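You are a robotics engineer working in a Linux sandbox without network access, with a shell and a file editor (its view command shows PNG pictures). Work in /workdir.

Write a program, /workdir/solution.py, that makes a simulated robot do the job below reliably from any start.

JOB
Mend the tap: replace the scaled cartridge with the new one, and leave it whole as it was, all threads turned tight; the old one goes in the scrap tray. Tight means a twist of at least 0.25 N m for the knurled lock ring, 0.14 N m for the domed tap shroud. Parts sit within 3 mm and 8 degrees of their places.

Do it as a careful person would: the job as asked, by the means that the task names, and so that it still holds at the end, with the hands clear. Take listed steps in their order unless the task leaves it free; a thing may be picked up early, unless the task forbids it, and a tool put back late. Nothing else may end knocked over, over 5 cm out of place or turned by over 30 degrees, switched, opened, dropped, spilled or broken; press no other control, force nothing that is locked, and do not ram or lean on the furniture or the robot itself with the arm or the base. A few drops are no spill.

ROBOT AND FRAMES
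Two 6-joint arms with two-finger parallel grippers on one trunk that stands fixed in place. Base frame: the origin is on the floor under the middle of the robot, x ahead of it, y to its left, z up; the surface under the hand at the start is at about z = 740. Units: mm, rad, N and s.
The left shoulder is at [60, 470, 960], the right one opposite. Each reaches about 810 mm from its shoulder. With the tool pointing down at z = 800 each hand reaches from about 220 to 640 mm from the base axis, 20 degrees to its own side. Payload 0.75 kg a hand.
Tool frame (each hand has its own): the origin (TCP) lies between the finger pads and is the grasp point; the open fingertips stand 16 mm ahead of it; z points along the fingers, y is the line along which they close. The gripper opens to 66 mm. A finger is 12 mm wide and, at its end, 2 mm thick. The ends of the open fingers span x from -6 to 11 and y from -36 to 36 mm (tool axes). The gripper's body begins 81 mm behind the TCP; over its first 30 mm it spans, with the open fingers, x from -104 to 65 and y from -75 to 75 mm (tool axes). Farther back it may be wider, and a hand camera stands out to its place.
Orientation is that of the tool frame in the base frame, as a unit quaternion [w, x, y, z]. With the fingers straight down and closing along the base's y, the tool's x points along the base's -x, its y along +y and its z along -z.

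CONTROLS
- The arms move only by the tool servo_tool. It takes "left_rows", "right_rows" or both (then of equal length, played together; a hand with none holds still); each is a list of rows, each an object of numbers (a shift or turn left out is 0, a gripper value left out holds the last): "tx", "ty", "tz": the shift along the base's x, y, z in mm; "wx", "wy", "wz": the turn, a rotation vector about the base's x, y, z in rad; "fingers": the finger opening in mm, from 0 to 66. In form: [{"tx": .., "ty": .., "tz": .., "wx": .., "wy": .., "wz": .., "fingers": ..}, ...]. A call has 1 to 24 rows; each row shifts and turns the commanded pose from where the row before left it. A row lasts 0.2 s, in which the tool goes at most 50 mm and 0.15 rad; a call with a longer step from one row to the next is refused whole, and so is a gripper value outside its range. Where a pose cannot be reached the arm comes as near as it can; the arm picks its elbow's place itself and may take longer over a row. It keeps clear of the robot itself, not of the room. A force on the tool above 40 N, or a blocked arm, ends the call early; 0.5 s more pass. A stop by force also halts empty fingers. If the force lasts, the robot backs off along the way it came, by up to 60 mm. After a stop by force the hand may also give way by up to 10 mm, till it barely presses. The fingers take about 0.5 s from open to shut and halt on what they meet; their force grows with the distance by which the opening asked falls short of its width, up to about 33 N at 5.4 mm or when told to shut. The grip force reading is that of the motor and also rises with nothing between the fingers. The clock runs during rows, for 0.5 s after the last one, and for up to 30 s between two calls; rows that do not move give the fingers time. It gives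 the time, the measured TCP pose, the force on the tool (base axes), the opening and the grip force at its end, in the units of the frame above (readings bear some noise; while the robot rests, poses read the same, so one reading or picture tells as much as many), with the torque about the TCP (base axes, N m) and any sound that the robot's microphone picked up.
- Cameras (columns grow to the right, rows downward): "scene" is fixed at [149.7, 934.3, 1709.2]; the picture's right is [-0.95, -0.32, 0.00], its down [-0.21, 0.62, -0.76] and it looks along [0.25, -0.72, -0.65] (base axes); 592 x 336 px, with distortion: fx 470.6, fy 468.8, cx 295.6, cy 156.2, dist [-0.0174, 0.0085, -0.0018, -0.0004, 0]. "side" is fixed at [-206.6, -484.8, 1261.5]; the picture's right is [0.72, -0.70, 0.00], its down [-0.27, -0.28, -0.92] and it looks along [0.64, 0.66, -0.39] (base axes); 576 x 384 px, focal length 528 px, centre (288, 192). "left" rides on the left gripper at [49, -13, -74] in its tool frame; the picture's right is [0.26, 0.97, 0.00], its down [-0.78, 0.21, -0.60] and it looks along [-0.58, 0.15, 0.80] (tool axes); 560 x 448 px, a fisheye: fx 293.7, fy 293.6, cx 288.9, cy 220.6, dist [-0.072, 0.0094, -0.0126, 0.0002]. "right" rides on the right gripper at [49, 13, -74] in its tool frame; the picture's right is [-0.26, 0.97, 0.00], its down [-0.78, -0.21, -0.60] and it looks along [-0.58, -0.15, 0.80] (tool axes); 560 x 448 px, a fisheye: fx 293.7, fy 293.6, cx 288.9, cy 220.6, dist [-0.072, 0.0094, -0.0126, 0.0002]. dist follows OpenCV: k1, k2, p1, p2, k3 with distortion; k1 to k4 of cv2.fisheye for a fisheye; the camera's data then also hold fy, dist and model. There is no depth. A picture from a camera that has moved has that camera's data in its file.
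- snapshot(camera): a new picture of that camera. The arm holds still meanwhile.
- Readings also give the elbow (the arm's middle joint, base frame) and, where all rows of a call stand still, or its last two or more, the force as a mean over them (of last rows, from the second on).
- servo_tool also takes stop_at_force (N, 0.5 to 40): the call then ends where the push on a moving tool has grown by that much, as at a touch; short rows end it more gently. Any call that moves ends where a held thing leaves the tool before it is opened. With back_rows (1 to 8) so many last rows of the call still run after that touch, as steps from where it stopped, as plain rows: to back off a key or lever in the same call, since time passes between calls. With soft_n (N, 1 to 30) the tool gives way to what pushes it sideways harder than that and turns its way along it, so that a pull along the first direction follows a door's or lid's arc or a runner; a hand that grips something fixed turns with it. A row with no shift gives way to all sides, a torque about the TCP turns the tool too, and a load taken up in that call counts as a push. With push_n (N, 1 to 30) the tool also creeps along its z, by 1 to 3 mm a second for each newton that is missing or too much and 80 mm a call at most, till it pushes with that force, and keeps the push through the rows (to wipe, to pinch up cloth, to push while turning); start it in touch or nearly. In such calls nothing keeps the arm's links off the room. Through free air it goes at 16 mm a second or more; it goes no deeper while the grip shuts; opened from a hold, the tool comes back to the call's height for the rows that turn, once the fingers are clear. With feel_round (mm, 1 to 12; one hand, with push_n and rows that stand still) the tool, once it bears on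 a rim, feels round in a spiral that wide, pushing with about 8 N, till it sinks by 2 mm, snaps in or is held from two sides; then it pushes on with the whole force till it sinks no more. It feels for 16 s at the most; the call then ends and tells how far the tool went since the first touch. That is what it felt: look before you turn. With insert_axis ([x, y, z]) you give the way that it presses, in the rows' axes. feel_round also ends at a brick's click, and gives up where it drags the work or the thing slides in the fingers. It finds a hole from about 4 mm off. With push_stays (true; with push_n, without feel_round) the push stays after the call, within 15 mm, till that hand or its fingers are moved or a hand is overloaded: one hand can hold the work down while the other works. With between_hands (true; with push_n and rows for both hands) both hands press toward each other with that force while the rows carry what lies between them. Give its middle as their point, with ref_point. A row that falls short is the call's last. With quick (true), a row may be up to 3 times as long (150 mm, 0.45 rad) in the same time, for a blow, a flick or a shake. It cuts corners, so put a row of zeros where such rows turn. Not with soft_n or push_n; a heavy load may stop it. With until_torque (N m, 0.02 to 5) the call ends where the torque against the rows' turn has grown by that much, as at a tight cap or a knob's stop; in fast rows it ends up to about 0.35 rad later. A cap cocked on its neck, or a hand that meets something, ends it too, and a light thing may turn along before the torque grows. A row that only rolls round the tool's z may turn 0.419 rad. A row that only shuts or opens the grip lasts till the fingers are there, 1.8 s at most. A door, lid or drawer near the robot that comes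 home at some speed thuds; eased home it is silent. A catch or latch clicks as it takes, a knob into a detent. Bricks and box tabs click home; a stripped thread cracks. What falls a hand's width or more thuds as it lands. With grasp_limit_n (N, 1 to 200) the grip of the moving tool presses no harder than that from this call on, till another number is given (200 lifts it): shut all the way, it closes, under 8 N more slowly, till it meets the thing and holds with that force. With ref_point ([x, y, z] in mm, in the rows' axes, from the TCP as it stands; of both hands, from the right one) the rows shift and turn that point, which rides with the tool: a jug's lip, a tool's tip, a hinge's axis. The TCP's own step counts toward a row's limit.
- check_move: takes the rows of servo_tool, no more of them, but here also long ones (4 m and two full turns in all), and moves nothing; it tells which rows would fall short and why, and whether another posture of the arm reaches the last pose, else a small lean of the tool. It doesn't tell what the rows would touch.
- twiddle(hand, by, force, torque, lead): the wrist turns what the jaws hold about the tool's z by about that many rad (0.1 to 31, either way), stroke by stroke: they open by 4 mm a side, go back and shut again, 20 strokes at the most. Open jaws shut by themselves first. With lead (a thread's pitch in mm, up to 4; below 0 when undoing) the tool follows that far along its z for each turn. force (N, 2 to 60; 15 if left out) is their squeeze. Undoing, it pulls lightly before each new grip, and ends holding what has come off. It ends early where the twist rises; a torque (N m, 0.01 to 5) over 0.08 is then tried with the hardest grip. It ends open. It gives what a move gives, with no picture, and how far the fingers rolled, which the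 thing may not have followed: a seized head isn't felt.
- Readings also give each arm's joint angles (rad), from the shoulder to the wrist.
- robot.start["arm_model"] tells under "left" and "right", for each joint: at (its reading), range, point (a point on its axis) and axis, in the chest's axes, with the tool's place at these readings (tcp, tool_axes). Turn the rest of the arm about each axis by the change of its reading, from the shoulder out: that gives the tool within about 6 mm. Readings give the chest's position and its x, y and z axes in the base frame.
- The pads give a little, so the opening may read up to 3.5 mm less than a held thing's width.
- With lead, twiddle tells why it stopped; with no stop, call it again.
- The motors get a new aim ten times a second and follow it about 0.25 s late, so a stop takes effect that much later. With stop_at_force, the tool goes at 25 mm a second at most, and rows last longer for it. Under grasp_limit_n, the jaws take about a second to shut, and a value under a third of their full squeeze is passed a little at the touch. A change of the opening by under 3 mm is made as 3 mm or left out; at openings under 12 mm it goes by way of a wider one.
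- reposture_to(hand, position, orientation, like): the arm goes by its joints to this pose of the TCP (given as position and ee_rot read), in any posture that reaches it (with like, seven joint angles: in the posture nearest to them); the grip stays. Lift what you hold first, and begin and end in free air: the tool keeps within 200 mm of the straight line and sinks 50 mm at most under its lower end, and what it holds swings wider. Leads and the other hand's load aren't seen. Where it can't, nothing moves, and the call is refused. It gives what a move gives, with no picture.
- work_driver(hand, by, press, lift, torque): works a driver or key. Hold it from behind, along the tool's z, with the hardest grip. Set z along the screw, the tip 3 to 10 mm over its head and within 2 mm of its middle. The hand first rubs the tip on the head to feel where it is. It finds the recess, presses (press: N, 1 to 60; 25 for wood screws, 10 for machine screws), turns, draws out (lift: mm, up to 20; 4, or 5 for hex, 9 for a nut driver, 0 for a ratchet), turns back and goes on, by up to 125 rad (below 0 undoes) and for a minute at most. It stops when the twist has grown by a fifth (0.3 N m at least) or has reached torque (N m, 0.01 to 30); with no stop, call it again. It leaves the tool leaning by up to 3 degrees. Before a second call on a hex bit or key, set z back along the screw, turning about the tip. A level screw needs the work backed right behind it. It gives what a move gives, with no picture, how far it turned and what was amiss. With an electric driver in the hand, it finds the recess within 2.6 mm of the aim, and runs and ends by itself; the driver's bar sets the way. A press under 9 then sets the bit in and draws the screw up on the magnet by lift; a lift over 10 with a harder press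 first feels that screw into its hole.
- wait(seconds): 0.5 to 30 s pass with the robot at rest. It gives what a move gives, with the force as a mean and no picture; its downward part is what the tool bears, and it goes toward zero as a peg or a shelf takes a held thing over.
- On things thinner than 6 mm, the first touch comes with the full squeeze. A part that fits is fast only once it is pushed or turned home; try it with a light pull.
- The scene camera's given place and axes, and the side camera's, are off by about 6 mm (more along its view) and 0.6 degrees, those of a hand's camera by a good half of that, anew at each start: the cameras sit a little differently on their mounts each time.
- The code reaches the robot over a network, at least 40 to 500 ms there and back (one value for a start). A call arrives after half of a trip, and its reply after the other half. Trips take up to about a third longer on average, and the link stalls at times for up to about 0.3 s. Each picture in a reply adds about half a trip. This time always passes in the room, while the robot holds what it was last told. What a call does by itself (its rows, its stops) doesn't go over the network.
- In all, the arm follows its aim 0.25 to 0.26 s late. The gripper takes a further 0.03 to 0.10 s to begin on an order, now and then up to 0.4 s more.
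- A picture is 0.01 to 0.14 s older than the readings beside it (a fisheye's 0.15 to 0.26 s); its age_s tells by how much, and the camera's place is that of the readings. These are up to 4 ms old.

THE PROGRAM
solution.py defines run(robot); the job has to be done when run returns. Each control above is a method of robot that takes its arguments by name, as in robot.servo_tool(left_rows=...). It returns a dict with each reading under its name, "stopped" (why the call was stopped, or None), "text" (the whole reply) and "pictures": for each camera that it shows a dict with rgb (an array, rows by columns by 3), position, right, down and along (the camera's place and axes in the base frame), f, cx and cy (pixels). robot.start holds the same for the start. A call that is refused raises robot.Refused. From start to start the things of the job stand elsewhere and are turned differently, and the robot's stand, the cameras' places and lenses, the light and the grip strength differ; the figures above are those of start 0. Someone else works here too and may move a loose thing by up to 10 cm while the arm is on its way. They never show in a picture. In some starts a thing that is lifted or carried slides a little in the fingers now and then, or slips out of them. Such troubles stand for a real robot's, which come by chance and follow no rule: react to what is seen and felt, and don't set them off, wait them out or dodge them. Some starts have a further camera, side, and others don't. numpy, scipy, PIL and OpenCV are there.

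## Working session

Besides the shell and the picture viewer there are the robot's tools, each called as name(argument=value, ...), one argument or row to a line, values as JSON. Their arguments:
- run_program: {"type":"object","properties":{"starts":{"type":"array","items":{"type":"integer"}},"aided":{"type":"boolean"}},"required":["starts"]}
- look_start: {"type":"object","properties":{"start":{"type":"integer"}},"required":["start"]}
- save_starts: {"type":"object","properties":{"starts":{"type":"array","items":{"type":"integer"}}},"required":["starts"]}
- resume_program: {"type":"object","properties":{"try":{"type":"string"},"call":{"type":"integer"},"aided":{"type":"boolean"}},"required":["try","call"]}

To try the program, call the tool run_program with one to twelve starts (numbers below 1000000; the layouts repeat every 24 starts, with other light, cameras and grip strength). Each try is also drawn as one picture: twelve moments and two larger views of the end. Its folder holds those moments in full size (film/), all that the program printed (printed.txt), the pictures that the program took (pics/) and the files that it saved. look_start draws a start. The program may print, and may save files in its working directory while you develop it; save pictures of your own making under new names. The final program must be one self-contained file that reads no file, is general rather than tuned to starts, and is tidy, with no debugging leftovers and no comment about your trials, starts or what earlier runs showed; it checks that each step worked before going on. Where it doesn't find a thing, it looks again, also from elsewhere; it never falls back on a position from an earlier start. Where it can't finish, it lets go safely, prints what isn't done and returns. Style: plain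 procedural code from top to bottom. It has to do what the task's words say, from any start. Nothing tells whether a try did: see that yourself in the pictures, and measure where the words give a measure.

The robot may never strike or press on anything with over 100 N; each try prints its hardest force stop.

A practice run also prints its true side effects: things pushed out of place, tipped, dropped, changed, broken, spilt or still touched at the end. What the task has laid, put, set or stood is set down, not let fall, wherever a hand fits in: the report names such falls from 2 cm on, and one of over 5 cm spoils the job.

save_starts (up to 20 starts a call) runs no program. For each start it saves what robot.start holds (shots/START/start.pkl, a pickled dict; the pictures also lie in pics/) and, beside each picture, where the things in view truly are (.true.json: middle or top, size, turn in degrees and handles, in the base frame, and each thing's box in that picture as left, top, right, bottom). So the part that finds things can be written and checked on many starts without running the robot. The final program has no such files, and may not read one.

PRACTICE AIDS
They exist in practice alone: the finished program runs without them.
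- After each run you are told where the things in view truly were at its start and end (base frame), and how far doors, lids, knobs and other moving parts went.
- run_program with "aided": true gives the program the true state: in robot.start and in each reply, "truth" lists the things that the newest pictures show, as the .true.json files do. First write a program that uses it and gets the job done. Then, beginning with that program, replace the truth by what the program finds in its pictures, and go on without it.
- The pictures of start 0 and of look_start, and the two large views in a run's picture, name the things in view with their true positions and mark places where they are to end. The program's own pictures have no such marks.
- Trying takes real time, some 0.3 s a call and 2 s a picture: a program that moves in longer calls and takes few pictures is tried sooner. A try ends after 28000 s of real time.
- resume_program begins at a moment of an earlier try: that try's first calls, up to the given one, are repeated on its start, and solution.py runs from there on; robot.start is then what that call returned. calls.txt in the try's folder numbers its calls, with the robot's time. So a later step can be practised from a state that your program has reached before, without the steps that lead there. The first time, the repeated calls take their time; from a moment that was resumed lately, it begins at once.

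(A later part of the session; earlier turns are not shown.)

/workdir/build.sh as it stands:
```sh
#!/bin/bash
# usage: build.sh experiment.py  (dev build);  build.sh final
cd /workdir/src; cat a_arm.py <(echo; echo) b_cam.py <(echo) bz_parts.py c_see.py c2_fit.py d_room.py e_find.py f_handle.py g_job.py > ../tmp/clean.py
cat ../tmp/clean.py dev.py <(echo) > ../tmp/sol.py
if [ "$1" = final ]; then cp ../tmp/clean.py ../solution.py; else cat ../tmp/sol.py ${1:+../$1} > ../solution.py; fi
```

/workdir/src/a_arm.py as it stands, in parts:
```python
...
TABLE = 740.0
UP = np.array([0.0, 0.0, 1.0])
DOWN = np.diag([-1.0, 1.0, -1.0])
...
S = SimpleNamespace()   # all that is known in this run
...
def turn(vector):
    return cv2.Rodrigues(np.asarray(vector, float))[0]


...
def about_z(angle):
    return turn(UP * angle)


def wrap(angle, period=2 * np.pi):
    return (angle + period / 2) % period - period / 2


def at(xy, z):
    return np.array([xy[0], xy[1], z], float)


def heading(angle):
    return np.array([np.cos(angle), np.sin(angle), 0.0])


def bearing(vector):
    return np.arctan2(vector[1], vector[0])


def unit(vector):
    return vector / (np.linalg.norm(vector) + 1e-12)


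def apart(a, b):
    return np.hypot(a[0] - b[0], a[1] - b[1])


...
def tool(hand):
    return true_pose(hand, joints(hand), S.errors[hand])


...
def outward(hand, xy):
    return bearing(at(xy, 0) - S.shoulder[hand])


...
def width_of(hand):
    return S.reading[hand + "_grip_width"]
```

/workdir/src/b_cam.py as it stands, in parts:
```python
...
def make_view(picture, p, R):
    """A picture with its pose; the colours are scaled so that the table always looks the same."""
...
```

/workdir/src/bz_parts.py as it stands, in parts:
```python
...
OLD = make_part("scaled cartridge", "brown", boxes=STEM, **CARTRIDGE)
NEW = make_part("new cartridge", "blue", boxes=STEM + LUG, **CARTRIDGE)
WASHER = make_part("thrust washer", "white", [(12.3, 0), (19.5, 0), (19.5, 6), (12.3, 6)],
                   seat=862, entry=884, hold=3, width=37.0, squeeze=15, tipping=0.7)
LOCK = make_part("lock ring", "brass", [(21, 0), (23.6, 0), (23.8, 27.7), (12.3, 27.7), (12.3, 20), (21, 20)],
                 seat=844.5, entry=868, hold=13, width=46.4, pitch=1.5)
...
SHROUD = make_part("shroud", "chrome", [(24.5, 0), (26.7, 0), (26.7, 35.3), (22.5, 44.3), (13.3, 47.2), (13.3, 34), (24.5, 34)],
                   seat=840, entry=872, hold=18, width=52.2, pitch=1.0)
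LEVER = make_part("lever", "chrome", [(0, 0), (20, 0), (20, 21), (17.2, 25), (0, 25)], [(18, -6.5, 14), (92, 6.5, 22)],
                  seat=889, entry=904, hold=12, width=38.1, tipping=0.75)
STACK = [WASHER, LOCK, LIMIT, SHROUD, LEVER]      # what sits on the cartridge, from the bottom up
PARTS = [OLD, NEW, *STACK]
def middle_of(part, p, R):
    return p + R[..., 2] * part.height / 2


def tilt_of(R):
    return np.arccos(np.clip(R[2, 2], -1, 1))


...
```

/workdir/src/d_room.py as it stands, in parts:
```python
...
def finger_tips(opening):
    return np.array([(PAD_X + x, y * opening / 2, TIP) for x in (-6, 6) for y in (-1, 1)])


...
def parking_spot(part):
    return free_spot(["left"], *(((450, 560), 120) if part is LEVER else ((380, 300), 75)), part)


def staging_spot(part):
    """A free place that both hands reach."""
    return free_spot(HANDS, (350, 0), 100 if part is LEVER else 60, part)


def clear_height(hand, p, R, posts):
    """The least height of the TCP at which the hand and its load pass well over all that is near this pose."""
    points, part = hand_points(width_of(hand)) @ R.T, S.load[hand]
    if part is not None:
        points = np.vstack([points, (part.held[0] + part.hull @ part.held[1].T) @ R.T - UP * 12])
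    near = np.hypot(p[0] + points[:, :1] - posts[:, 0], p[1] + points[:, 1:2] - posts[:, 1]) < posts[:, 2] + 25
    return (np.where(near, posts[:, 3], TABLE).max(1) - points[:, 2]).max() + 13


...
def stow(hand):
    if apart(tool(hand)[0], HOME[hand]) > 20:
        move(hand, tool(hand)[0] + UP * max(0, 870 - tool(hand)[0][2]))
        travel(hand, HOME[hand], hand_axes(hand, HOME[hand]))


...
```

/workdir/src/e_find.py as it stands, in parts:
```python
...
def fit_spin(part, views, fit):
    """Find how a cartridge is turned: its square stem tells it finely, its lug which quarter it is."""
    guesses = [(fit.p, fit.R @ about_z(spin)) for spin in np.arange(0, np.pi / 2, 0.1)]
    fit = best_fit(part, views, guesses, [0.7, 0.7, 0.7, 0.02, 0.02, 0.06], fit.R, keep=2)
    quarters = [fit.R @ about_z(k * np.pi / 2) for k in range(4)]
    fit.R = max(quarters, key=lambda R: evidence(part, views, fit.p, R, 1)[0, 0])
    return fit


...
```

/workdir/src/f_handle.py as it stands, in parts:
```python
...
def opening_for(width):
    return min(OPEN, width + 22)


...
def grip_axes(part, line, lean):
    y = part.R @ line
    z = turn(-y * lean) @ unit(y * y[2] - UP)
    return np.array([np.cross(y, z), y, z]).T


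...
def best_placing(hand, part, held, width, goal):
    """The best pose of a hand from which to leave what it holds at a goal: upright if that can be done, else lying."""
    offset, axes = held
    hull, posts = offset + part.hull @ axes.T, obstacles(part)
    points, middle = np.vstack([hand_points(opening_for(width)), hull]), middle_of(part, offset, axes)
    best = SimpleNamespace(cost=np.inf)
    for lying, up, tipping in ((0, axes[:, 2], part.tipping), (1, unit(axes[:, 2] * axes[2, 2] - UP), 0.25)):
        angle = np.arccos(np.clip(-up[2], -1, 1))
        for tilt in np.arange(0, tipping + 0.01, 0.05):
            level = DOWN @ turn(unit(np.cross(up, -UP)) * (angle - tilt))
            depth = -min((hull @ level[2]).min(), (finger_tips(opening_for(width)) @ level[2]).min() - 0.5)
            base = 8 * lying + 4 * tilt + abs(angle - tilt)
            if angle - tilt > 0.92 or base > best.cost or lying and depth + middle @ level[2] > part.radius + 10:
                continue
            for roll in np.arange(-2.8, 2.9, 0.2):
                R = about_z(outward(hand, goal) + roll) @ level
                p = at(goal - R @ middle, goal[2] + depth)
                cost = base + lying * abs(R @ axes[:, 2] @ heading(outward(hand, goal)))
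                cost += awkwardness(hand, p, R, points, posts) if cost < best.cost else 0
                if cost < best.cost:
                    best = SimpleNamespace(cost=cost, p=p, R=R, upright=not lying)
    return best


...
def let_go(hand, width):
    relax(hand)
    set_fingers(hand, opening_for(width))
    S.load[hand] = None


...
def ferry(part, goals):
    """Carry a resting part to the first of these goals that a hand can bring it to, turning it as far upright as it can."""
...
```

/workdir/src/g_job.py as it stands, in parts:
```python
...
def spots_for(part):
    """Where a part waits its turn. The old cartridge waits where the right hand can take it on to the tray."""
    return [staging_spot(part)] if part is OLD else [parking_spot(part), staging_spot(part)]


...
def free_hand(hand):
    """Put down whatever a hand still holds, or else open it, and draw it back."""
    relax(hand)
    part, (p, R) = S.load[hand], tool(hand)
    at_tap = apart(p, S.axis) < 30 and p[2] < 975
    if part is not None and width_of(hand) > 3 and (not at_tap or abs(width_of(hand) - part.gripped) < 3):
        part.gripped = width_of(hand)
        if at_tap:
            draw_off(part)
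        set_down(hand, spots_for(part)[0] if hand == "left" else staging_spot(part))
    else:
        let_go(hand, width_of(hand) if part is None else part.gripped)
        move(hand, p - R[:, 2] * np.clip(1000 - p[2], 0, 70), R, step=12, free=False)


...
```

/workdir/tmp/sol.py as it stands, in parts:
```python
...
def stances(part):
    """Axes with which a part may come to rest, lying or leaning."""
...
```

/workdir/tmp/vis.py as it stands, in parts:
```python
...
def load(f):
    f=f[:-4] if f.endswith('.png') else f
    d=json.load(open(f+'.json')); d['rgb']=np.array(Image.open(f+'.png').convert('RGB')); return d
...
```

```bash
cd /workdir; python3 - <<'E'
s=open('src/g_job.py').read()
s=s.replace('''    else:
        let_go(hand, width_of(hand) if part is None else part.gripped)
''','''    else:
        if part is not None:
            part.p, part.place = p + R @ part.held[0], "lost"
        let_go(hand, width_of(hand) if part is None else part.gripped)
''')
open('src/g_job.py','w').write(s)
E
cat > src/dev.py <<'E'


# ---- development helpers
import pickle, os, time, sys, builtins, traceback
np.set_printoptions(suppress=True,precision=2,linewidth=200)
LOG=[]; VIEWS=[]; DEPTH=[0]
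def print(*a):
    t=' '.join(map(str,a))
    if hasattr(S,'robot'): open('full.txt','a').write(' '*DEPTH[0]+t+'\n')
    if not hasattr(S,'robot') or '!!' in t or t.startswith(('Trying','Giving','The tap','Not')): builtins.print((('#%d '%S.robot.n) if hasattr(S,'robot') else '')+t[:(200 if hasattr(S,'robot') else 2000)])
class Rec:
    def __init__(s,robot,n0=0):
        s.r=robot; s.start=robot.start; s.Refused=robot.Refused; s.n=n0; s.truth={t['name']:t for t in robot.start.get('truth',[]) or [] if 'centre' in t}; s.fresh=set()
    def __getattr__(s,n):
        def f(**k):
            r=getattr(s.r,n)(**k); s.n+=1
            LOG.append((s.n,n,k,{a:b for a,b in r.items() if a!='pictures'}))
            x=extra(r)
            if x and ('heard' in x or 'stop' in x or 'left the' in x) and 'until_torque' not in k: print('   ~#%d'%s.n,x[:160])
            if r.get('truth'): s.fresh=set()
            for t in r.get('truth',[]) or []:
                if 'centre' in t: s.truth[t['name']]=t; s.fresh.add(t['name'])
            return r
        return f
def slim(v):
    d=dict(vars(v)); d.pop('rgb',None); d.pop('bare',None); d.pop('maps',None); d['picture']=dict(d['picture']); return d
def fat(d):
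    v=make_view(d['picture'],d['p'],d['R']); vars(v).update(d); return v
_look=look
def look(hand):
    v=_look(hand); f=sys._getframe(1); v.tag=f.f_code.co_name; names=[]
    while f: 
        if 'part' in f.f_locals and hasattr(f.f_locals['part'],'name'): names.append(f.f_locals['part'].name)
        f=f.f_back
    v.part=names[0] if names else ''; v.tag+=' '+v.part; v.i=len(VIEWS)
    v.n=S.robot.n; v.tool=tool(hand); v.truth=dict(S.robot.truth); v.parts={p.name:(p.p.copy(),p.R.copy(),p.place,getattr(p,'held',None)) for p in PARTS if hasattr(p,'p')}; VIEWS.append(slim(v)); return v
def checkpoint(name):
    d={k:v for k,v in vars(S).items() if k not in('robot','views','ties','reading','parts')}
    d['load']={h:(p.name if p else None) for h,p in getattr(S,'load',{}).items()}; d['parts']=[{k:v for k,v in vars(p).items() if k in('p','R','place','held','gripped')} for p in PARTS]; d['truth']=dict(S.robot.truth)
    d.pop('chart')
    if not os.path.exists('base.pkl'): pickle.dump((S.chart,[slim(v) for v in S.views]),open('base.pkl','wb'))
    pickle.dump((S.robot.n,d),open('ck_%s.pkl'%name,'wb')); print('CK',name,S.robot.n)
def loadck(path):
    c=pickle.load(open(path,'rb')); vars(S).update(c[1]); S.ties={'left':[],'right':[]}
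    S.chart,views=pickle.load(open(os.path.dirname(path)+'/base.pkl','rb'))
    for p,d in zip(PARTS,S.parts):
        for k in ('p','R','place','held','gripped'):
            if k in d: setattr(p,k,d[k])
    S.load={h:([p for p in PARTS if p.name==n][0] if n else None) for h,n in S.load.items()}
    if not hasattr(S,'working'): S.working='left'
    S.views=[fat(v) for v in views]; return c[0]
def restore(robot,path):
    n=loadck(path); S.robot=Rec(robot,n); S.reading=robot.start; S.robot.truth=S.truth
    if 'left_position' not in S.reading: S.reading=S.robot.wait(seconds=0.5)
def dump():
    pickle.dump(LOG,open('log.pkl','wb')); pickle.dump(VIEWS,open('views.pkl','wb')); pickle.dump(FITS,open('fits.pkl','wb'))
def show(tag,h='left'):
    r=S.reading; p,R=tool(h)
    print('%s #%d'%(tag,S.robot.n),'p',p.round(1),'tilt',np.degrees(R[:2,2]).round(1),'yaw %.1f'%np.degrees(bearing(-R[:,0])),'F',r[h+'_ft_force'],'M',r[h+'_moment'],'w',r[h+'_grip_width'],r[h+'_gripper_force'],extra(r))
def extra(r):
    return ' | '.join(l for l in r.get('text','').split('\n') if not l.startswith(('time','left_','right_','chest','left joints','right joints','truth')))[:300]
def truth_of(part):
    """true middle (in the calibrated frame), spin bearing, tilt (deg)"""
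    t=[t for t in S.robot.truth.values() if part.name in t['name']]
    if not t or t[0]['name'] not in S.robot.fresh: return None
    t=t[0]; c=np.array(t['centre'],float); yaw=np.radians(t['yaw'])
    if t['tilt']<10:
        if part in(OLD,NEW): c=c-1.5*heading(yaw-np.pi/2)
        if part is LEVER: c=c-36*heading(yaw-np.pi/2)
    ta=min([(470,135),(520,135),(470,85)],key=lambda a:apart(a,S.axis))
    return at(S.axis,0)+about_z(S.yaw)@(c-[*ta,0]),yaw-np.pi/2+S.yaw,t['tilt']
FITS=[]; LAST=[None]
_convincing=convincing
def convincing(part,fit):
    ok=_convincing(part,fit); who=sys._getframe(1).f_code.co_name
    if hasattr(S,'robot') and LAST[0] is not fit:
        LAST[0]=fit; m=middle_of(part,fit.p,fit.R); t=truth_of(part); cmp=''
        if t: cmp='| true d %s tilt %s'%((t[0]-m).round(1),t[2])+(' dyaw %.0f'%np.degrees(wrap(t[1]-bearing(fit.R[:,0]))) if len(part.boxes) and t[2]<10 else '')
        print('fit',who,part.name,'v%d'%(len(VIEWS)-1),'OK' if ok else 'NO','e %.2f c %.2f'%(fit.edges,fit.colour),'mid',m.round(1),'tilt %.1f'%np.degrees(tilt_of(fit.R)),'moved',(m-middle_of(part,part.p,part.R)).round(1),cmp)
        FITS.append((who,part.name,len(VIEWS)-1,ok,fit.p.copy(),fit.R.copy(),fit.edges,fit.colour,t))
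    return ok
def brief(x):
    if hasattr(x,'name'): return x.name
    if hasattr(x,'lean'): return '%s lean %.2f cost %.1f'%(x.hand,x.lean,x.cost)
    if isinstance(x,np.ndarray): return str(x.round(0)) if x.size<4 else 'R'
    if isinstance(x,(list,tuple)): return '['+' '.join(map(brief,x))+']'
    return getattr(x,'__name__',str(x))
def traced(name):
    f=globals()[name]
    def g(*a,**k):
        if not hasattr(S,'robot'): return f(*a,**k)
        print('%s(%s) #%d'%(name,', '.join(map(brief,a)),S.robot.n)); DEPTH[0]+=1
        try:
            r=f(*a,**k)
            if name in('sink',): print('->',r,'z-seat %.1f'%(a[0].p[2]-a[0].seat))
            return r
        finally: DEPTH[0]-=1
    g.__name__=name; globals()[name]=g
for _n in 'take_off scrap put_on ferry pick_up set_down search found_near unscrew draw_off sink screw_on press_home free_hand'.split(): traced(_n)
_persist=persist; NSTEP=[0]
def persist(step,part):
    checkpoint('s%d'%NSTEP[0]); NSTEP[0]+=1; return _persist(step,part)
_run=run
def guarded(f):
    t=time.process_time()
    try: f()
    except Trouble as e: print('!! TROUBLE',e)
    except Exception:
        builtins.print(traceback.format_exc()[-900:])
    finally:
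        print('cpu %.0f calls %d views %d'%(time.process_time()-t,S.robot.n,len(VIEWS))); dump()
def run(robot): guarded(lambda:_run(Rec(robot)))
STEPS=[(take_off, part) for part in [*STACK[::-1], OLD]] + [(scrap, OLD)] + [(put_on, part) for part in [NEW, *STACK]]
def resume(robot,run,k,last=13):
    restore(robot,'/workdir/runs/%s/ck_s%d.pkl'%(run,k)); NSTEP[0]=k
    def f():
        for s in STEPS[k:last]: persist(*s)
        stow(S.working)
    guarded(f)
E
./build.sh; cd tmp; cat > t11.py <<'E'
from off import *
loadck('/workdir/runs/023_start19/ck_s6.pkl'); S.working='left'
for part in PARTS: print(part.name,part.p,part.place)
t=time.time(); print(parking_spot(SHROUD),staging_spot(OLD),time.time()-t)
def pick_up(part,grip): 
    global G; G=grip
def set_down(hand,goal):
    pl=best_placing(hand,PART,G.held,G.width,goal); a=pl.R@G.held[1][:,2]
    print('   ',PART.name,brief(G),'roll %.1f'%wrap(bearing(grip_axes(PART,G.line,G.lean)[:,1])-np.pi/2-outward(hand,PART.p)),'-> goal',goal,'cost %.1f'%pl.cost,'lean %.2f'%np.arccos(-pl.R[2,2]),'part tilt %.2f'%np.arccos(a[2]),'t %.1f'%(time.time()-t))
def rest(part,xy,R): part.R=R; part.p=at(xy,TABLE)-at(R[:2,2]*part.height/2,(part.hull@R[2]).min())
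for PART,poses in ((OLD,[None]),(NEW,[None,((330,200),turn([0,1.57,0])),((330,200),turn([0,-1.57,0])),((560,380),turn([0,1.57,0]))]),(SHROUD,[((330,200),turn([0,np.pi,0])),((330,200),turn([1.57,0,0]))]),(LOCK,[((330,200),turn([0,np.pi,0])),((560,380),turn([0,1.57,0]))]),(WASHER,[((330,200),turn([0,1.57,0]))]),(LEVER,[((300,60),turn([np.pi,0,0])),((330,200),stances(LEVER)[110])])):
    keep=PART.p,PART.R
    for pose in poses:
        if pose: rest(PART,*pose)
        t=time.time()
        try: ferry(PART,[at(S.tray,744),staging_spot(PART)] if PART is OLD else spots_for(PART))
        except Trouble as e: print('   ',e,time.time()-t)
    PART.p,PART.R=keep
E
python3 t11.py
```

```text
scaled cartridge [351.04  -2.28 740.  ] table
new cartridge [594.58 -56.1  740.  ] table
thrust washer [469.22 380.31 740.  ] table
lock ring [301.65 218.86 740.  ] table
hot limit ring [367.14 409.04 740.  ] table
shroud [381.44 299.07 740.  ] table
lever [453.81 562.37 740.  ] table
[380. 300. 740.] [350.   0. 740.] 0.041562557220458984Traceback (most recent call last):
  File "/workdir/tmp/t11.py", line 16, in <module>
    try: ferry(PART,[at(S.tray,744),staging_spot(PART)] if PART is OLD else spots_for(PART))
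         ~~~~~^^^^^^^^^^^^^^^^^^^^^^^^^^^^^^^^^^^^^^^^^^^^^^^^^^^^^^^^^^^^^^^^^^^^^^^^^^^^^^
  File "<string>", line 1659, in g
  File "<string>", line 1249, in ferry
  File "<string>", line 1659, in g
  File "<string>", line 1187, in pick_up
  File "<string>", line 944, in use
  File "<string>", line 936, in stow
  File "<string>", line 117, in tool
  File "<string>", line 106, in joints
  File "<string>", line 101, in read_pose
AttributeError: 'types.SimpleNamespace' object has no attribute 'reading'
```

```bash
cd /workdir/tmp; wc -l ../src/*.py clean.py; sed -i 's/^def rest(part/import off; off.pick_up=pick_up; off.set_down=set_down\ndef rest(part/' t11.py; python3 t11.py
```

```text
   278 ../src/a_arm.py
   243 ../src/b_cam.py
   106 ../src/bz_parts.py
    90 ../src/c2_fit.py
   118 ../src/c_see.py
   109 ../src/d_room.py
   119 ../src/dev.py
   123 ../src/e_find.py
   182 ../src/f_handle.py
   316 ../src/g_job.py
  1568 clean.py
  3252 total
scaled cartridge [351.04  -2.28 740.  ] table
new cartridge [594.58 -56.1  740.  ] table
thrust washer [469.22 380.31 740.  ] table
lock ring [301.65 218.86 740.  ] table
hot limit ring [367.14 409.04 740.  ] table
shroud [381.44 299.07 740.  ] table
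lever [453.81 562.37 740.  ] table
[380. 300. 740.] [350.   0. 740.] 0.029491662979125977
    scaled cartridge right lean 0.00 cost 0.0 roll -0.1 -> goal [ 477.62 -139.67  744.  ] cost 0.0 lean 0.00 part tilt 0.00 t 5.5
    new cartridge right lean 0.50 cost 0.5 roll -0.1 -> goal [330. 120. 740.] cost 0.6 lean 0.50 part tilt 0.00 t 2.2
    new cartridge left lean 0.70 cost 3.2 roll -2.3 -> goal [330. 120. 740.] cost 1.6 lean 0.87 part tilt 0.00 t 10.3
    new cartridge left lean 0.50 cost 4.9 roll 0.7 -> goal [330. 120. 740.] cost 2.4 lean 0.92 part tilt 0.15 t 1.7
    new cartridge left lean 0.00 cost 0.8 roll 0.2 -> goal [330. 120. 740.] cost 8.7 lean 0.00 part tilt 1.57 t 9.7
    shroud left lean 0.00 cost 0.6 roll 0.2 -> goal [380. 300. 740.] cost 9.7 lean 0.84 part tilt 2.30 t 13.5
    shroud left lean -0.60 cost 4.3 roll -0.8 -> goal [380. 300. 740.] cost 2.2 lean 0.77 part tilt 0.20 t 6.5
    lock ring left lean 0.00 cost 0.0 roll 0.2 -> goal [310. 220. 740.] cost 10.1 lean 0.84 part tilt 2.30 t 17.0
    lock ring left lean -0.35 cost 1.4 roll 0.2 -> goal [310. 220. 740.] cost 4.0 lean 0.92 part tilt 0.30 t 7.4
    thrust washer left lean 0.50 cost 4.7 roll -2.4 -> goal [460. 370. 740.] cost 2.5 lean 0.67 part tilt 0.40 t 3.4
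    lever left lean 0.00 cost 1.4 roll 0.3 -> goal [450. 560. 740.] cost 9.7 lean 0.84 part tilt 2.30 t 6.8
    no hand can take hold of the lever 0.16638636589050293
```

```bash
cd /workdir; python3 - <<'E'
s=open('src/f_handle.py').read()
a=s.index("    best = SimpleNamespace(cost=np.inf)\n"); b=s.index("            for roll in np.arange(-2.8")
s=s[:a]+'''    swing, best = unit(np.cross(UP, axes[:, 2])), SimpleNamespace(cost=np.inf)
    for lying, tipping in ((0, part.tipping), (1, 0.25)):
        angle = np.arccos(np.clip(-axes[2, 2], -1, 1)) - lying * np.pi / 2
        for tilt in np.arange(0, tipping + 0.01, 0.05):
            lean = angle - np.sign(angle) * tilt
            level = DOWN @ turn(swing * lean)
            depth = -min((hull @ level[2]).min(), (finger_tips(opening_for(width)) @ level[2]).min() - 0.5)
            base = 8 * lying + 4 * tilt + abs(lean)
            if abs(lean) > 0.92 or base > best.cost or lying and depth + middle @ level[2] > part.radius + 10:
                continue
'''+s[b:]
s=s.replace("best = SimpleNamespace(cost=cost, p=p, R=R, upright=not lying)","best = SimpleNamespace(cost=cost, p=p, R=R)")
open('src/f_handle.py','w').write(s)
E
./build.sh; cd tmp; sed -i 's/(330,200)/(330,90)/g' t11.py; python3 t11.py | tail -12
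```

```text
    scaled cartridge right lean 0.00 cost 0.0 roll -0.1 -> goal [ 477.62 -139.67  744.  ] cost 0.0 lean 0.00 part tilt 0.00 t 4.7
    new cartridge right lean 0.50 cost 0.5 roll -0.1 -> goal [330. 120. 740.] cost 0.6 lean 0.50 part tilt 0.00 t 2.0
    new cartridge left lean 0.00 cost 0.4 roll -2.1 -> goal [330. 120. 740.] cost 8.7 lean 0.00 part tilt 1.57 t 21.0
    new cartridge left lean 0.60 cost 2.7 roll 0.9 -> goal [330. 120. 740.] cost 2.0 lean 0.87 part tilt 0.10 t 10.5
    new cartridge left lean 0.00 cost 0.8 roll 0.2 -> goal [330. 120. 740.] cost 8.7 lean 0.00 part tilt 1.57 t 8.4
    shroud left lean 0.60 cost 1.3 roll -0.8 -> goal [380. 300. 740.] cost 10.2 lean 0.82 part tilt 1.72 t 17.8
    shroud left lean -0.50 cost 1.5 roll -0.6 -> goal [380. 300. 740.] cost 2.5 lean 0.82 part tilt 0.25 t 11.0
    lock ring left lean 0.60 cost 1.3 roll -0.8 -> goal [310. 220. 740.] cost 10.5 lean 0.77 part tilt 1.77 t 18.9
    lock ring left lean -0.35 cost 1.4 roll 0.2 -> goal [310. 220. 740.] cost 4.0 lean 0.92 part tilt 0.30 t 7.6
    thrust washer left lean 0.50 cost 1.5 roll -2.2 -> goal [460. 370. 740.] cost 2.4 lean 0.67 part tilt 0.40 t 4.8
    lever left lean 0.70 cost 2.2 roll -1.4 -> goal [450. 560. 740.] cost 9.8 lean 0.72 part tilt 1.72 t 5.3
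    lever left lean 0.00 cost 0.1 roll -0.6 -> goal [450. 560. 740.] cost 4.0 lean 0.87 part tilt 0.70 t 5.2
```

run_program(
  starts=[0,19,3,22],
  aided=true,
)

```text
start 0: the program ran to its end; ended at 240 s after 118 calls; force stops 0; side effects: none; picture: runs/025_start0/film.png
truly, at the start (base frame, mm): new cartridge middle [296.0, 102.0, 779.0], turned 90.0 degrees; domed tap shroud middle [470.0, 135.0, 864.0], turned -90.0 degrees; tap lever middle [434.0, 135.0, 902.0], turned -90.0 degrees; scrap tray top [475.0, -140.0, 744.0], turned -90.0 degrees; scrap tray middle [475.0, -140.0, 751.0], turned -90.0 degrees
truly, at the end (base frame, mm): new cartridge middle [296.0, 102.0, 779.0], turned 90.0 degrees; domed tap shroud middle [470.0, 135.0, 864.0], turned -90.0 degrees; tap lever middle [434.0, 135.0, 902.0], turned -90.0 degrees; scrap tray top [475.0, -140.0, 744.0], turned -90.0 degrees; scrap tray middle [475.0, -140.0, 751.0], turned -90.0 degrees
#112 Giving up: the new cartridge cannot be found.

start 19: the program ran to its end; ended at 247 s after 119 calls; force stops 0; side effects: none; picture: runs/025_start19/film.png
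truly, at the start (base frame, mm): new cartridge middle [593.0, -58.0, 779.0], turned 33.0 degrees; domed tap shroud middle [470.0, 135.0, 864.0], turned -90.0 degrees; tap lever middle [434.0, 135.0, 902.0], turned -90.0 degrees; scrap tray top [475.0, -140.0, 744.0], turned -90.0 degrees; scrap tray middle [475.0, -140.0, 751.0], turned -90.0 degrees
truly, at the end (base frame, mm): new cartridge middle [593.0, -58.0, 779.0], turned 33.0 degrees; domed tap shroud middle [470.0, 135.0, 864.0], turned -90.0 degrees; tap lever middle [434.0, 135.0, 902.0], turned -90.0 degrees; scrap tray top [475.0, -140.0, 744.0], turned -90.0 degrees; scrap tray middle [475.0, -140.0, 751.0], turned -90.0 degrees
#113 Giving up: the new cartridge cannot be found.

start 3: the program ran to its end; ended at 275 s after 129 calls; force stops 0; side effects: none; picture: runs/025_start3/film.png
truly, at the start (base frame, mm): new cartridge middle [438.0, 13.0, 779.0], turned -158.0 degrees; domed tap shroud middle [470.0, 135.0, 864.0], turned -90.0 degrees; tap lever middle [434.0, 135.0, 902.0], turned -90.0 degrees; scrap tray top [475.0, -140.0, 744.0], turned -90.0 degrees; scrap tray middle [475.0, -140.0, 751.0], turned -90.0 degrees
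truly, at the end (base frame, mm): new cartridge middle [438.0, 13.0, 779.0], turned -158.0 degrees; domed tap shroud middle [470.0, 135.0, 864.0], turned -90.0 degrees; tap lever middle [434.0, 135.0, 902.0], turned -90.0 degrees; scrap tray top [475.0, -140.0, 744.0], turned -90.0 degrees; scrap tray middle [475.0, -140.0, 751.0], turned -90.0 degrees
#123 Giving up: the new cartridge cannot be found.

start 22: the program ran to its end; ended at 254 s after 117 calls; force stops 0; side effects: none; picture: runs/025_start22/film.png
truly, at the start (base frame, mm): new cartridge middle [366.0, 121.0, 779.0], turned 140.0 degrees; domed tap shroud middle [520.0, 135.0, 864.0], turned -90.0 degrees; tap lever middle [484.0, 135.0, 902.0], turned -90.0 degrees; scrap tray top [529.0, -31.0, 744.0], turned -70.0 degrees; scrap tray middle [529.0, -31.0, 751.0], turned -70.0 degrees
truly, at the end (base frame, mm): new cartridge middle [366.0, 121.0, 779.0], turned 140.0 degrees; domed tap shroud middle [520.0, 135.0, 864.0], turned -90.0 degrees; tap lever middle [484.0, 135.0, 902.0], turned -90.0 degrees; scrap tray top [529.0, -31.0, 744.0], turned -70.0 degrees
#111 Giving up: the new cartridge cannot be found.
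```

```bash
cd /workdir; cat runs/025_start0/full.txt | cut -c1-200; cat runs/025_start19/full.txt | cut -c1-200
```

```text
search(new cartridge) #41
 found_near(new cartridge, [294. 100. 779.]) #41
  fit found_near new cartridge v2 NO e 0.01 c 0.22 mid [292.3 292.4 331.3] tilt 0.7 moved [  -1.7  192.4 -447.7] | true d [  -0.2 -193.7  447.7] tilt 0 dyaw 90
 found_near(new cartridge, [290  96]) #74
  fit found_near new cartridge v11 NO e -0.01 c 0.30 mid [292.4 291.9 331.1] tilt 0.1 moved [  -1.6  191.9 -447.9] | true d [  -0.2 -193.2  447.9] tilt 0 dyaw 94
 fit found_on_tap new cartridge v18 NO e -0.01 c 0.00 mid [468.4 467.9 506.2] tilt 1.7 moved [ 174.4  367.9 -272.8] | true d [-176.2 -369.2  272.8] tilt 0 dyaw 116
Giving up: the new cartridge cannot be found.
free_hand(left) #112
cpu 44 calls 118 views 19
search(new cartridge) #41
 found_near(new cartridge, [594. -56. 779.]) #41
  fit found_near new cartridge v2 NO e 0.01 c 0.00 mid [593.4 594.4 632.5] tilt 1.2 moved [  -0.6  650.4 -146.5] | true d [  -0.  -651.9  146.5] tilt 0 dyaw 5
 found_near(new cartridge, [594 -60]) #75
  fit found_near new cartridge v11 NO e 0.01 c 0.00 mid [593.3 592.7 632.1] tilt 1.0 moved [  -0.7  648.7 -146.9] | true d [   0.  -650.2  146.9] tilt 0 dyaw 88
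 fit found_on_tap new cartridge v18 NO e 0.02 c 0.00 mid [471.  470.7 509.1] tilt 2.0 moved [-123.   526.7 -269.9] | true d [ 122.4 -528.3  269.9] tilt 0 dyaw 53
Giving up: the new cartridge cannot be found.
free_hand(left) #113
cpu 45 calls 119 views 19
```

```bash
cd /workdir; sed -i 's/guesses = \[(fit.p, fit.R @ about_z(spin))/guesses = [([fit.p], fit.R @ about_z(spin))/' src/e_find.py; ./build.sh
```

```text
(no output)
```

run_program(
  starts=[0,19,3,22],
  aided=true,
)

```text
start 0: the program ran to its end; ended at 2137 s after 1338 calls; force stops 0; side effects: none; picture: runs/026_start0/film.png
truly, at the start (base frame, mm): new cartridge middle [296.0, 102.0, 779.0], turned 90.0 degrees; domed tap shroud middle [470.0, 135.0, 864.0], turned -90.0 degrees; tap lever middle [434.0, 135.0, 902.0], turned -90.0 degrees; scrap tray top [475.0, -140.0, 744.0], turned -90.0 degrees; scrap tray middle [475.0, -140.0, 751.0], turned -90.0 degrees
truly, at the end (base frame, mm): new cartridge middle [469.0, 135.0, 865.0], turned -91.0 degrees; hot limit ring middle [471.0, 134.0, 876.0], turned -90.0 degrees; knurled lock ring middle [470.0, 135.0, 858.0], turned 168.0 degrees; domed tap shroud middle [379.0, 302.0, 764.0], turned 125.0 degrees; tap lever middle [412.0, 556.0, 752.0], turned -76.0 degrees; scaled cartridge middle [473.0, -139.0, 783.0], turned -177.0 degrees; scrap tray top [475.0, -140.0, 744.0], turned -90.0 degrees; scrap tray middle [475.0, -140.0, 751.0], turned -90.0 degrees
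#374 Trying again: the new cartridge cannot be made out in the hand.
#426 Trying again: the new cartridge cannot be made out in the hand.
#514 Trying again: the new cartridge cannot be made out in the hand.
#563 Trying again: the new cartridge cannot be made out in the hand.
#612 Trying again: the new cartridge cannot be made out in the hand.
#663 Trying again: the new cartridge cannot be made out in the hand.
#1007 Trying again: the shroud cannot be made out in the hand.
#1060 Trying again: the shroud cannot be made out in the hand.
#1115 Trying again: the shroud cannot be made out in the hand.
#1172 Trying again: the shroud cannot be made out in the hand.
#1222 Trying again: the shroud cannot be made out in the hand.
#1270 Trying again: the shroud cannot be made out in the hand.
#1321 Trying again: the shroud cannot be made out in the hand.
#1321 Giving up: the shroud cannot be made out in the hand.

start 19: the program ran to its end; ended at 2214 s after 1283 calls; force stops 0; side effects: none; picture: runs/026_start19/film.png
truly, at the start (base frame, mm): new cartridge middle [593.0, -58.0, 779.0], turned 33.0 degrees; domed tap shroud middle [470.0, 135.0, 864.0], turned -90.0 degrees; tap lever middle [434.0, 135.0, 902.0], turned -90.0 degrees; scrap tray top [475.0, -140.0, 744.0], turned -90.0 degrees; scrap tray middle [475.0, -140.0, 751.0], turned -90.0 degrees
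truly, at the end (base frame, mm): new cartridge middle [469.0, 135.0, 865.0], turned -90.0 degrees; domed tap shroud middle [470.0, 135.0, 864.0], turned -176.0 degrees; tap lever middle [434.0, 135.0, 902.0], turned -91.0 degrees; scaled cartridge middle [474.0, -140.0, 783.0], turned 157.0 degrees; scrap tray top [475.0, -140.0, 744.0], turned -90.0 degrees; scrap tray middle [475.0, -140.0, 751.0], turned -90.0 degrees
#425 Trying again: the thrust washer cannot be made out in the hand.
#823 Trying again: the lever did not sit right.
#916 Trying again: the lever did not sit right.
#1017 Trying again: the lever did not sit right.
#1117 Trying again: the lever did not sit right.
#1205 Trying again: the lever did not sit right.
#1281 The tap is mended.

start 3: the program ran to its end; ended at 2550 s after 1381 calls; force stops 0; side effects: none; picture: runs/026_start3/film.png
truly, at the start (base frame, mm): new cartridge middle [438.0, 13.0, 779.0], turned -158.0 degrees; domed tap shroud middle [470.0, 135.0, 864.0], turned -90.0 degrees; tap lever middle [434.0, 135.0, 902.0], turned -90.0 degrees; scrap tray top [475.0, -140.0, 744.0], turned -90.0 degrees; scrap tray middle [475.0, -140.0, 751.0], turned -90.0 degrees
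truly, at the end (base frame, mm): new cartridge middle [468.0, 135.0, 865.0], turned -94.0 degrees; hot limit ring middle [470.0, 135.0, 876.0], turned -94.0 degrees; domed tap shroud middle [470.0, 135.0, 864.0], turned 168.0 degrees; tap lever middle [357.0, 245.0, 752.0], turned -74.0 degrees; scaled cartridge middle [466.0, -144.0, 783.0], turned 166.0 degrees; scrap tray top [475.0, -140.0, 744.0], turned -90.0 degrees; scrap tray middle [475.0, -140.0, 751.0], turned -90.0 degrees
#792 Trying again: the lever did not sit right.
#884 Trying again: the lever did not sit right.
#1004 Trying again: the lever did not sit right.
#1090 Trying again: the lever did not sit right.
#1183 Trying again: the lever did not sit right.
#1265 Trying again: the lever did not sit right.
#1375 Trying again: the lever is not on the tap.
#1375 Giving up: the lever is not on the tap.

start 22: the program ran to its end; ended at 2729 s after 1536 calls; force stops 0; side effects: none; picture: runs/026_start22/film.png
truly, at the start (base frame, mm): new cartridge middle [366.0, 121.0, 779.0], turned 140.0 degrees; domed tap shroud middle [520.0, 135.0, 864.0], turned -90.0 degrees; tap lever middle [484.0, 135.0, 902.0], turned -90.0 degrees; scrap tray top [529.0, -31.0, 744.0], turned -70.0 degrees; scrap tray middle [529.0, -31.0, 751.0], turned -70.0 degrees
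truly, at the end (base frame, mm): new cartridge middle [518.0, 135.0, 865.0], turned -90.0 degrees; domed tap shroud middle [520.0, 135.0, 864.0], turned 176.0 degrees; tap lever middle [486.0, 148.0, 899.0], turned -111.0 degrees; scaled cartridge middle [535.0, -31.0, 783.0], turned 145.0 degrees; scrap tray top [530.0, -31.0, 744.0], turned -71.0 degrees
#302 Trying again: the part slipped out of the fingers.
#460 Trying again: the left arm was stopped on its way.
#557 Trying again: the new cartridge did not sit right.
#613 Trying again: the new cartridge cannot be made out in the hand.
#724 Trying again: the new cartridge did not sit right.
#819 Trying again: the new cartridge did not sit right.
#936 Trying again: the thrust washer cannot be made out in the hand.
#987 Trying again: the thrust washer cannot be made out in the hand.
#1440 Trying again: the lever is not on the tap.
#1487 Trying again: the fingers did not close on the lever.
#1534 The tap is mended.
```

```bash
cd /workdir; ls; wc -l src/*.py; ls tries 2>/dev/null | tail -20; df -h . | tail -1
```

```text
build.sh
old
pics
runs
shots
solution.py
src
start0
tmp
  278 src/a_arm.py
  243 src/b_cam.py
  106 src/bz_parts.py
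   90 src/c2_fit.py
  118 src/c_see.py
  109 src/d_room.py
  119 src/dev.py
  123 src/e_find.py
  183 src/f_handle.py
  316 src/g_job.py
 1685 total
/dev/vda        252G  4.6G   77G   6% /
```

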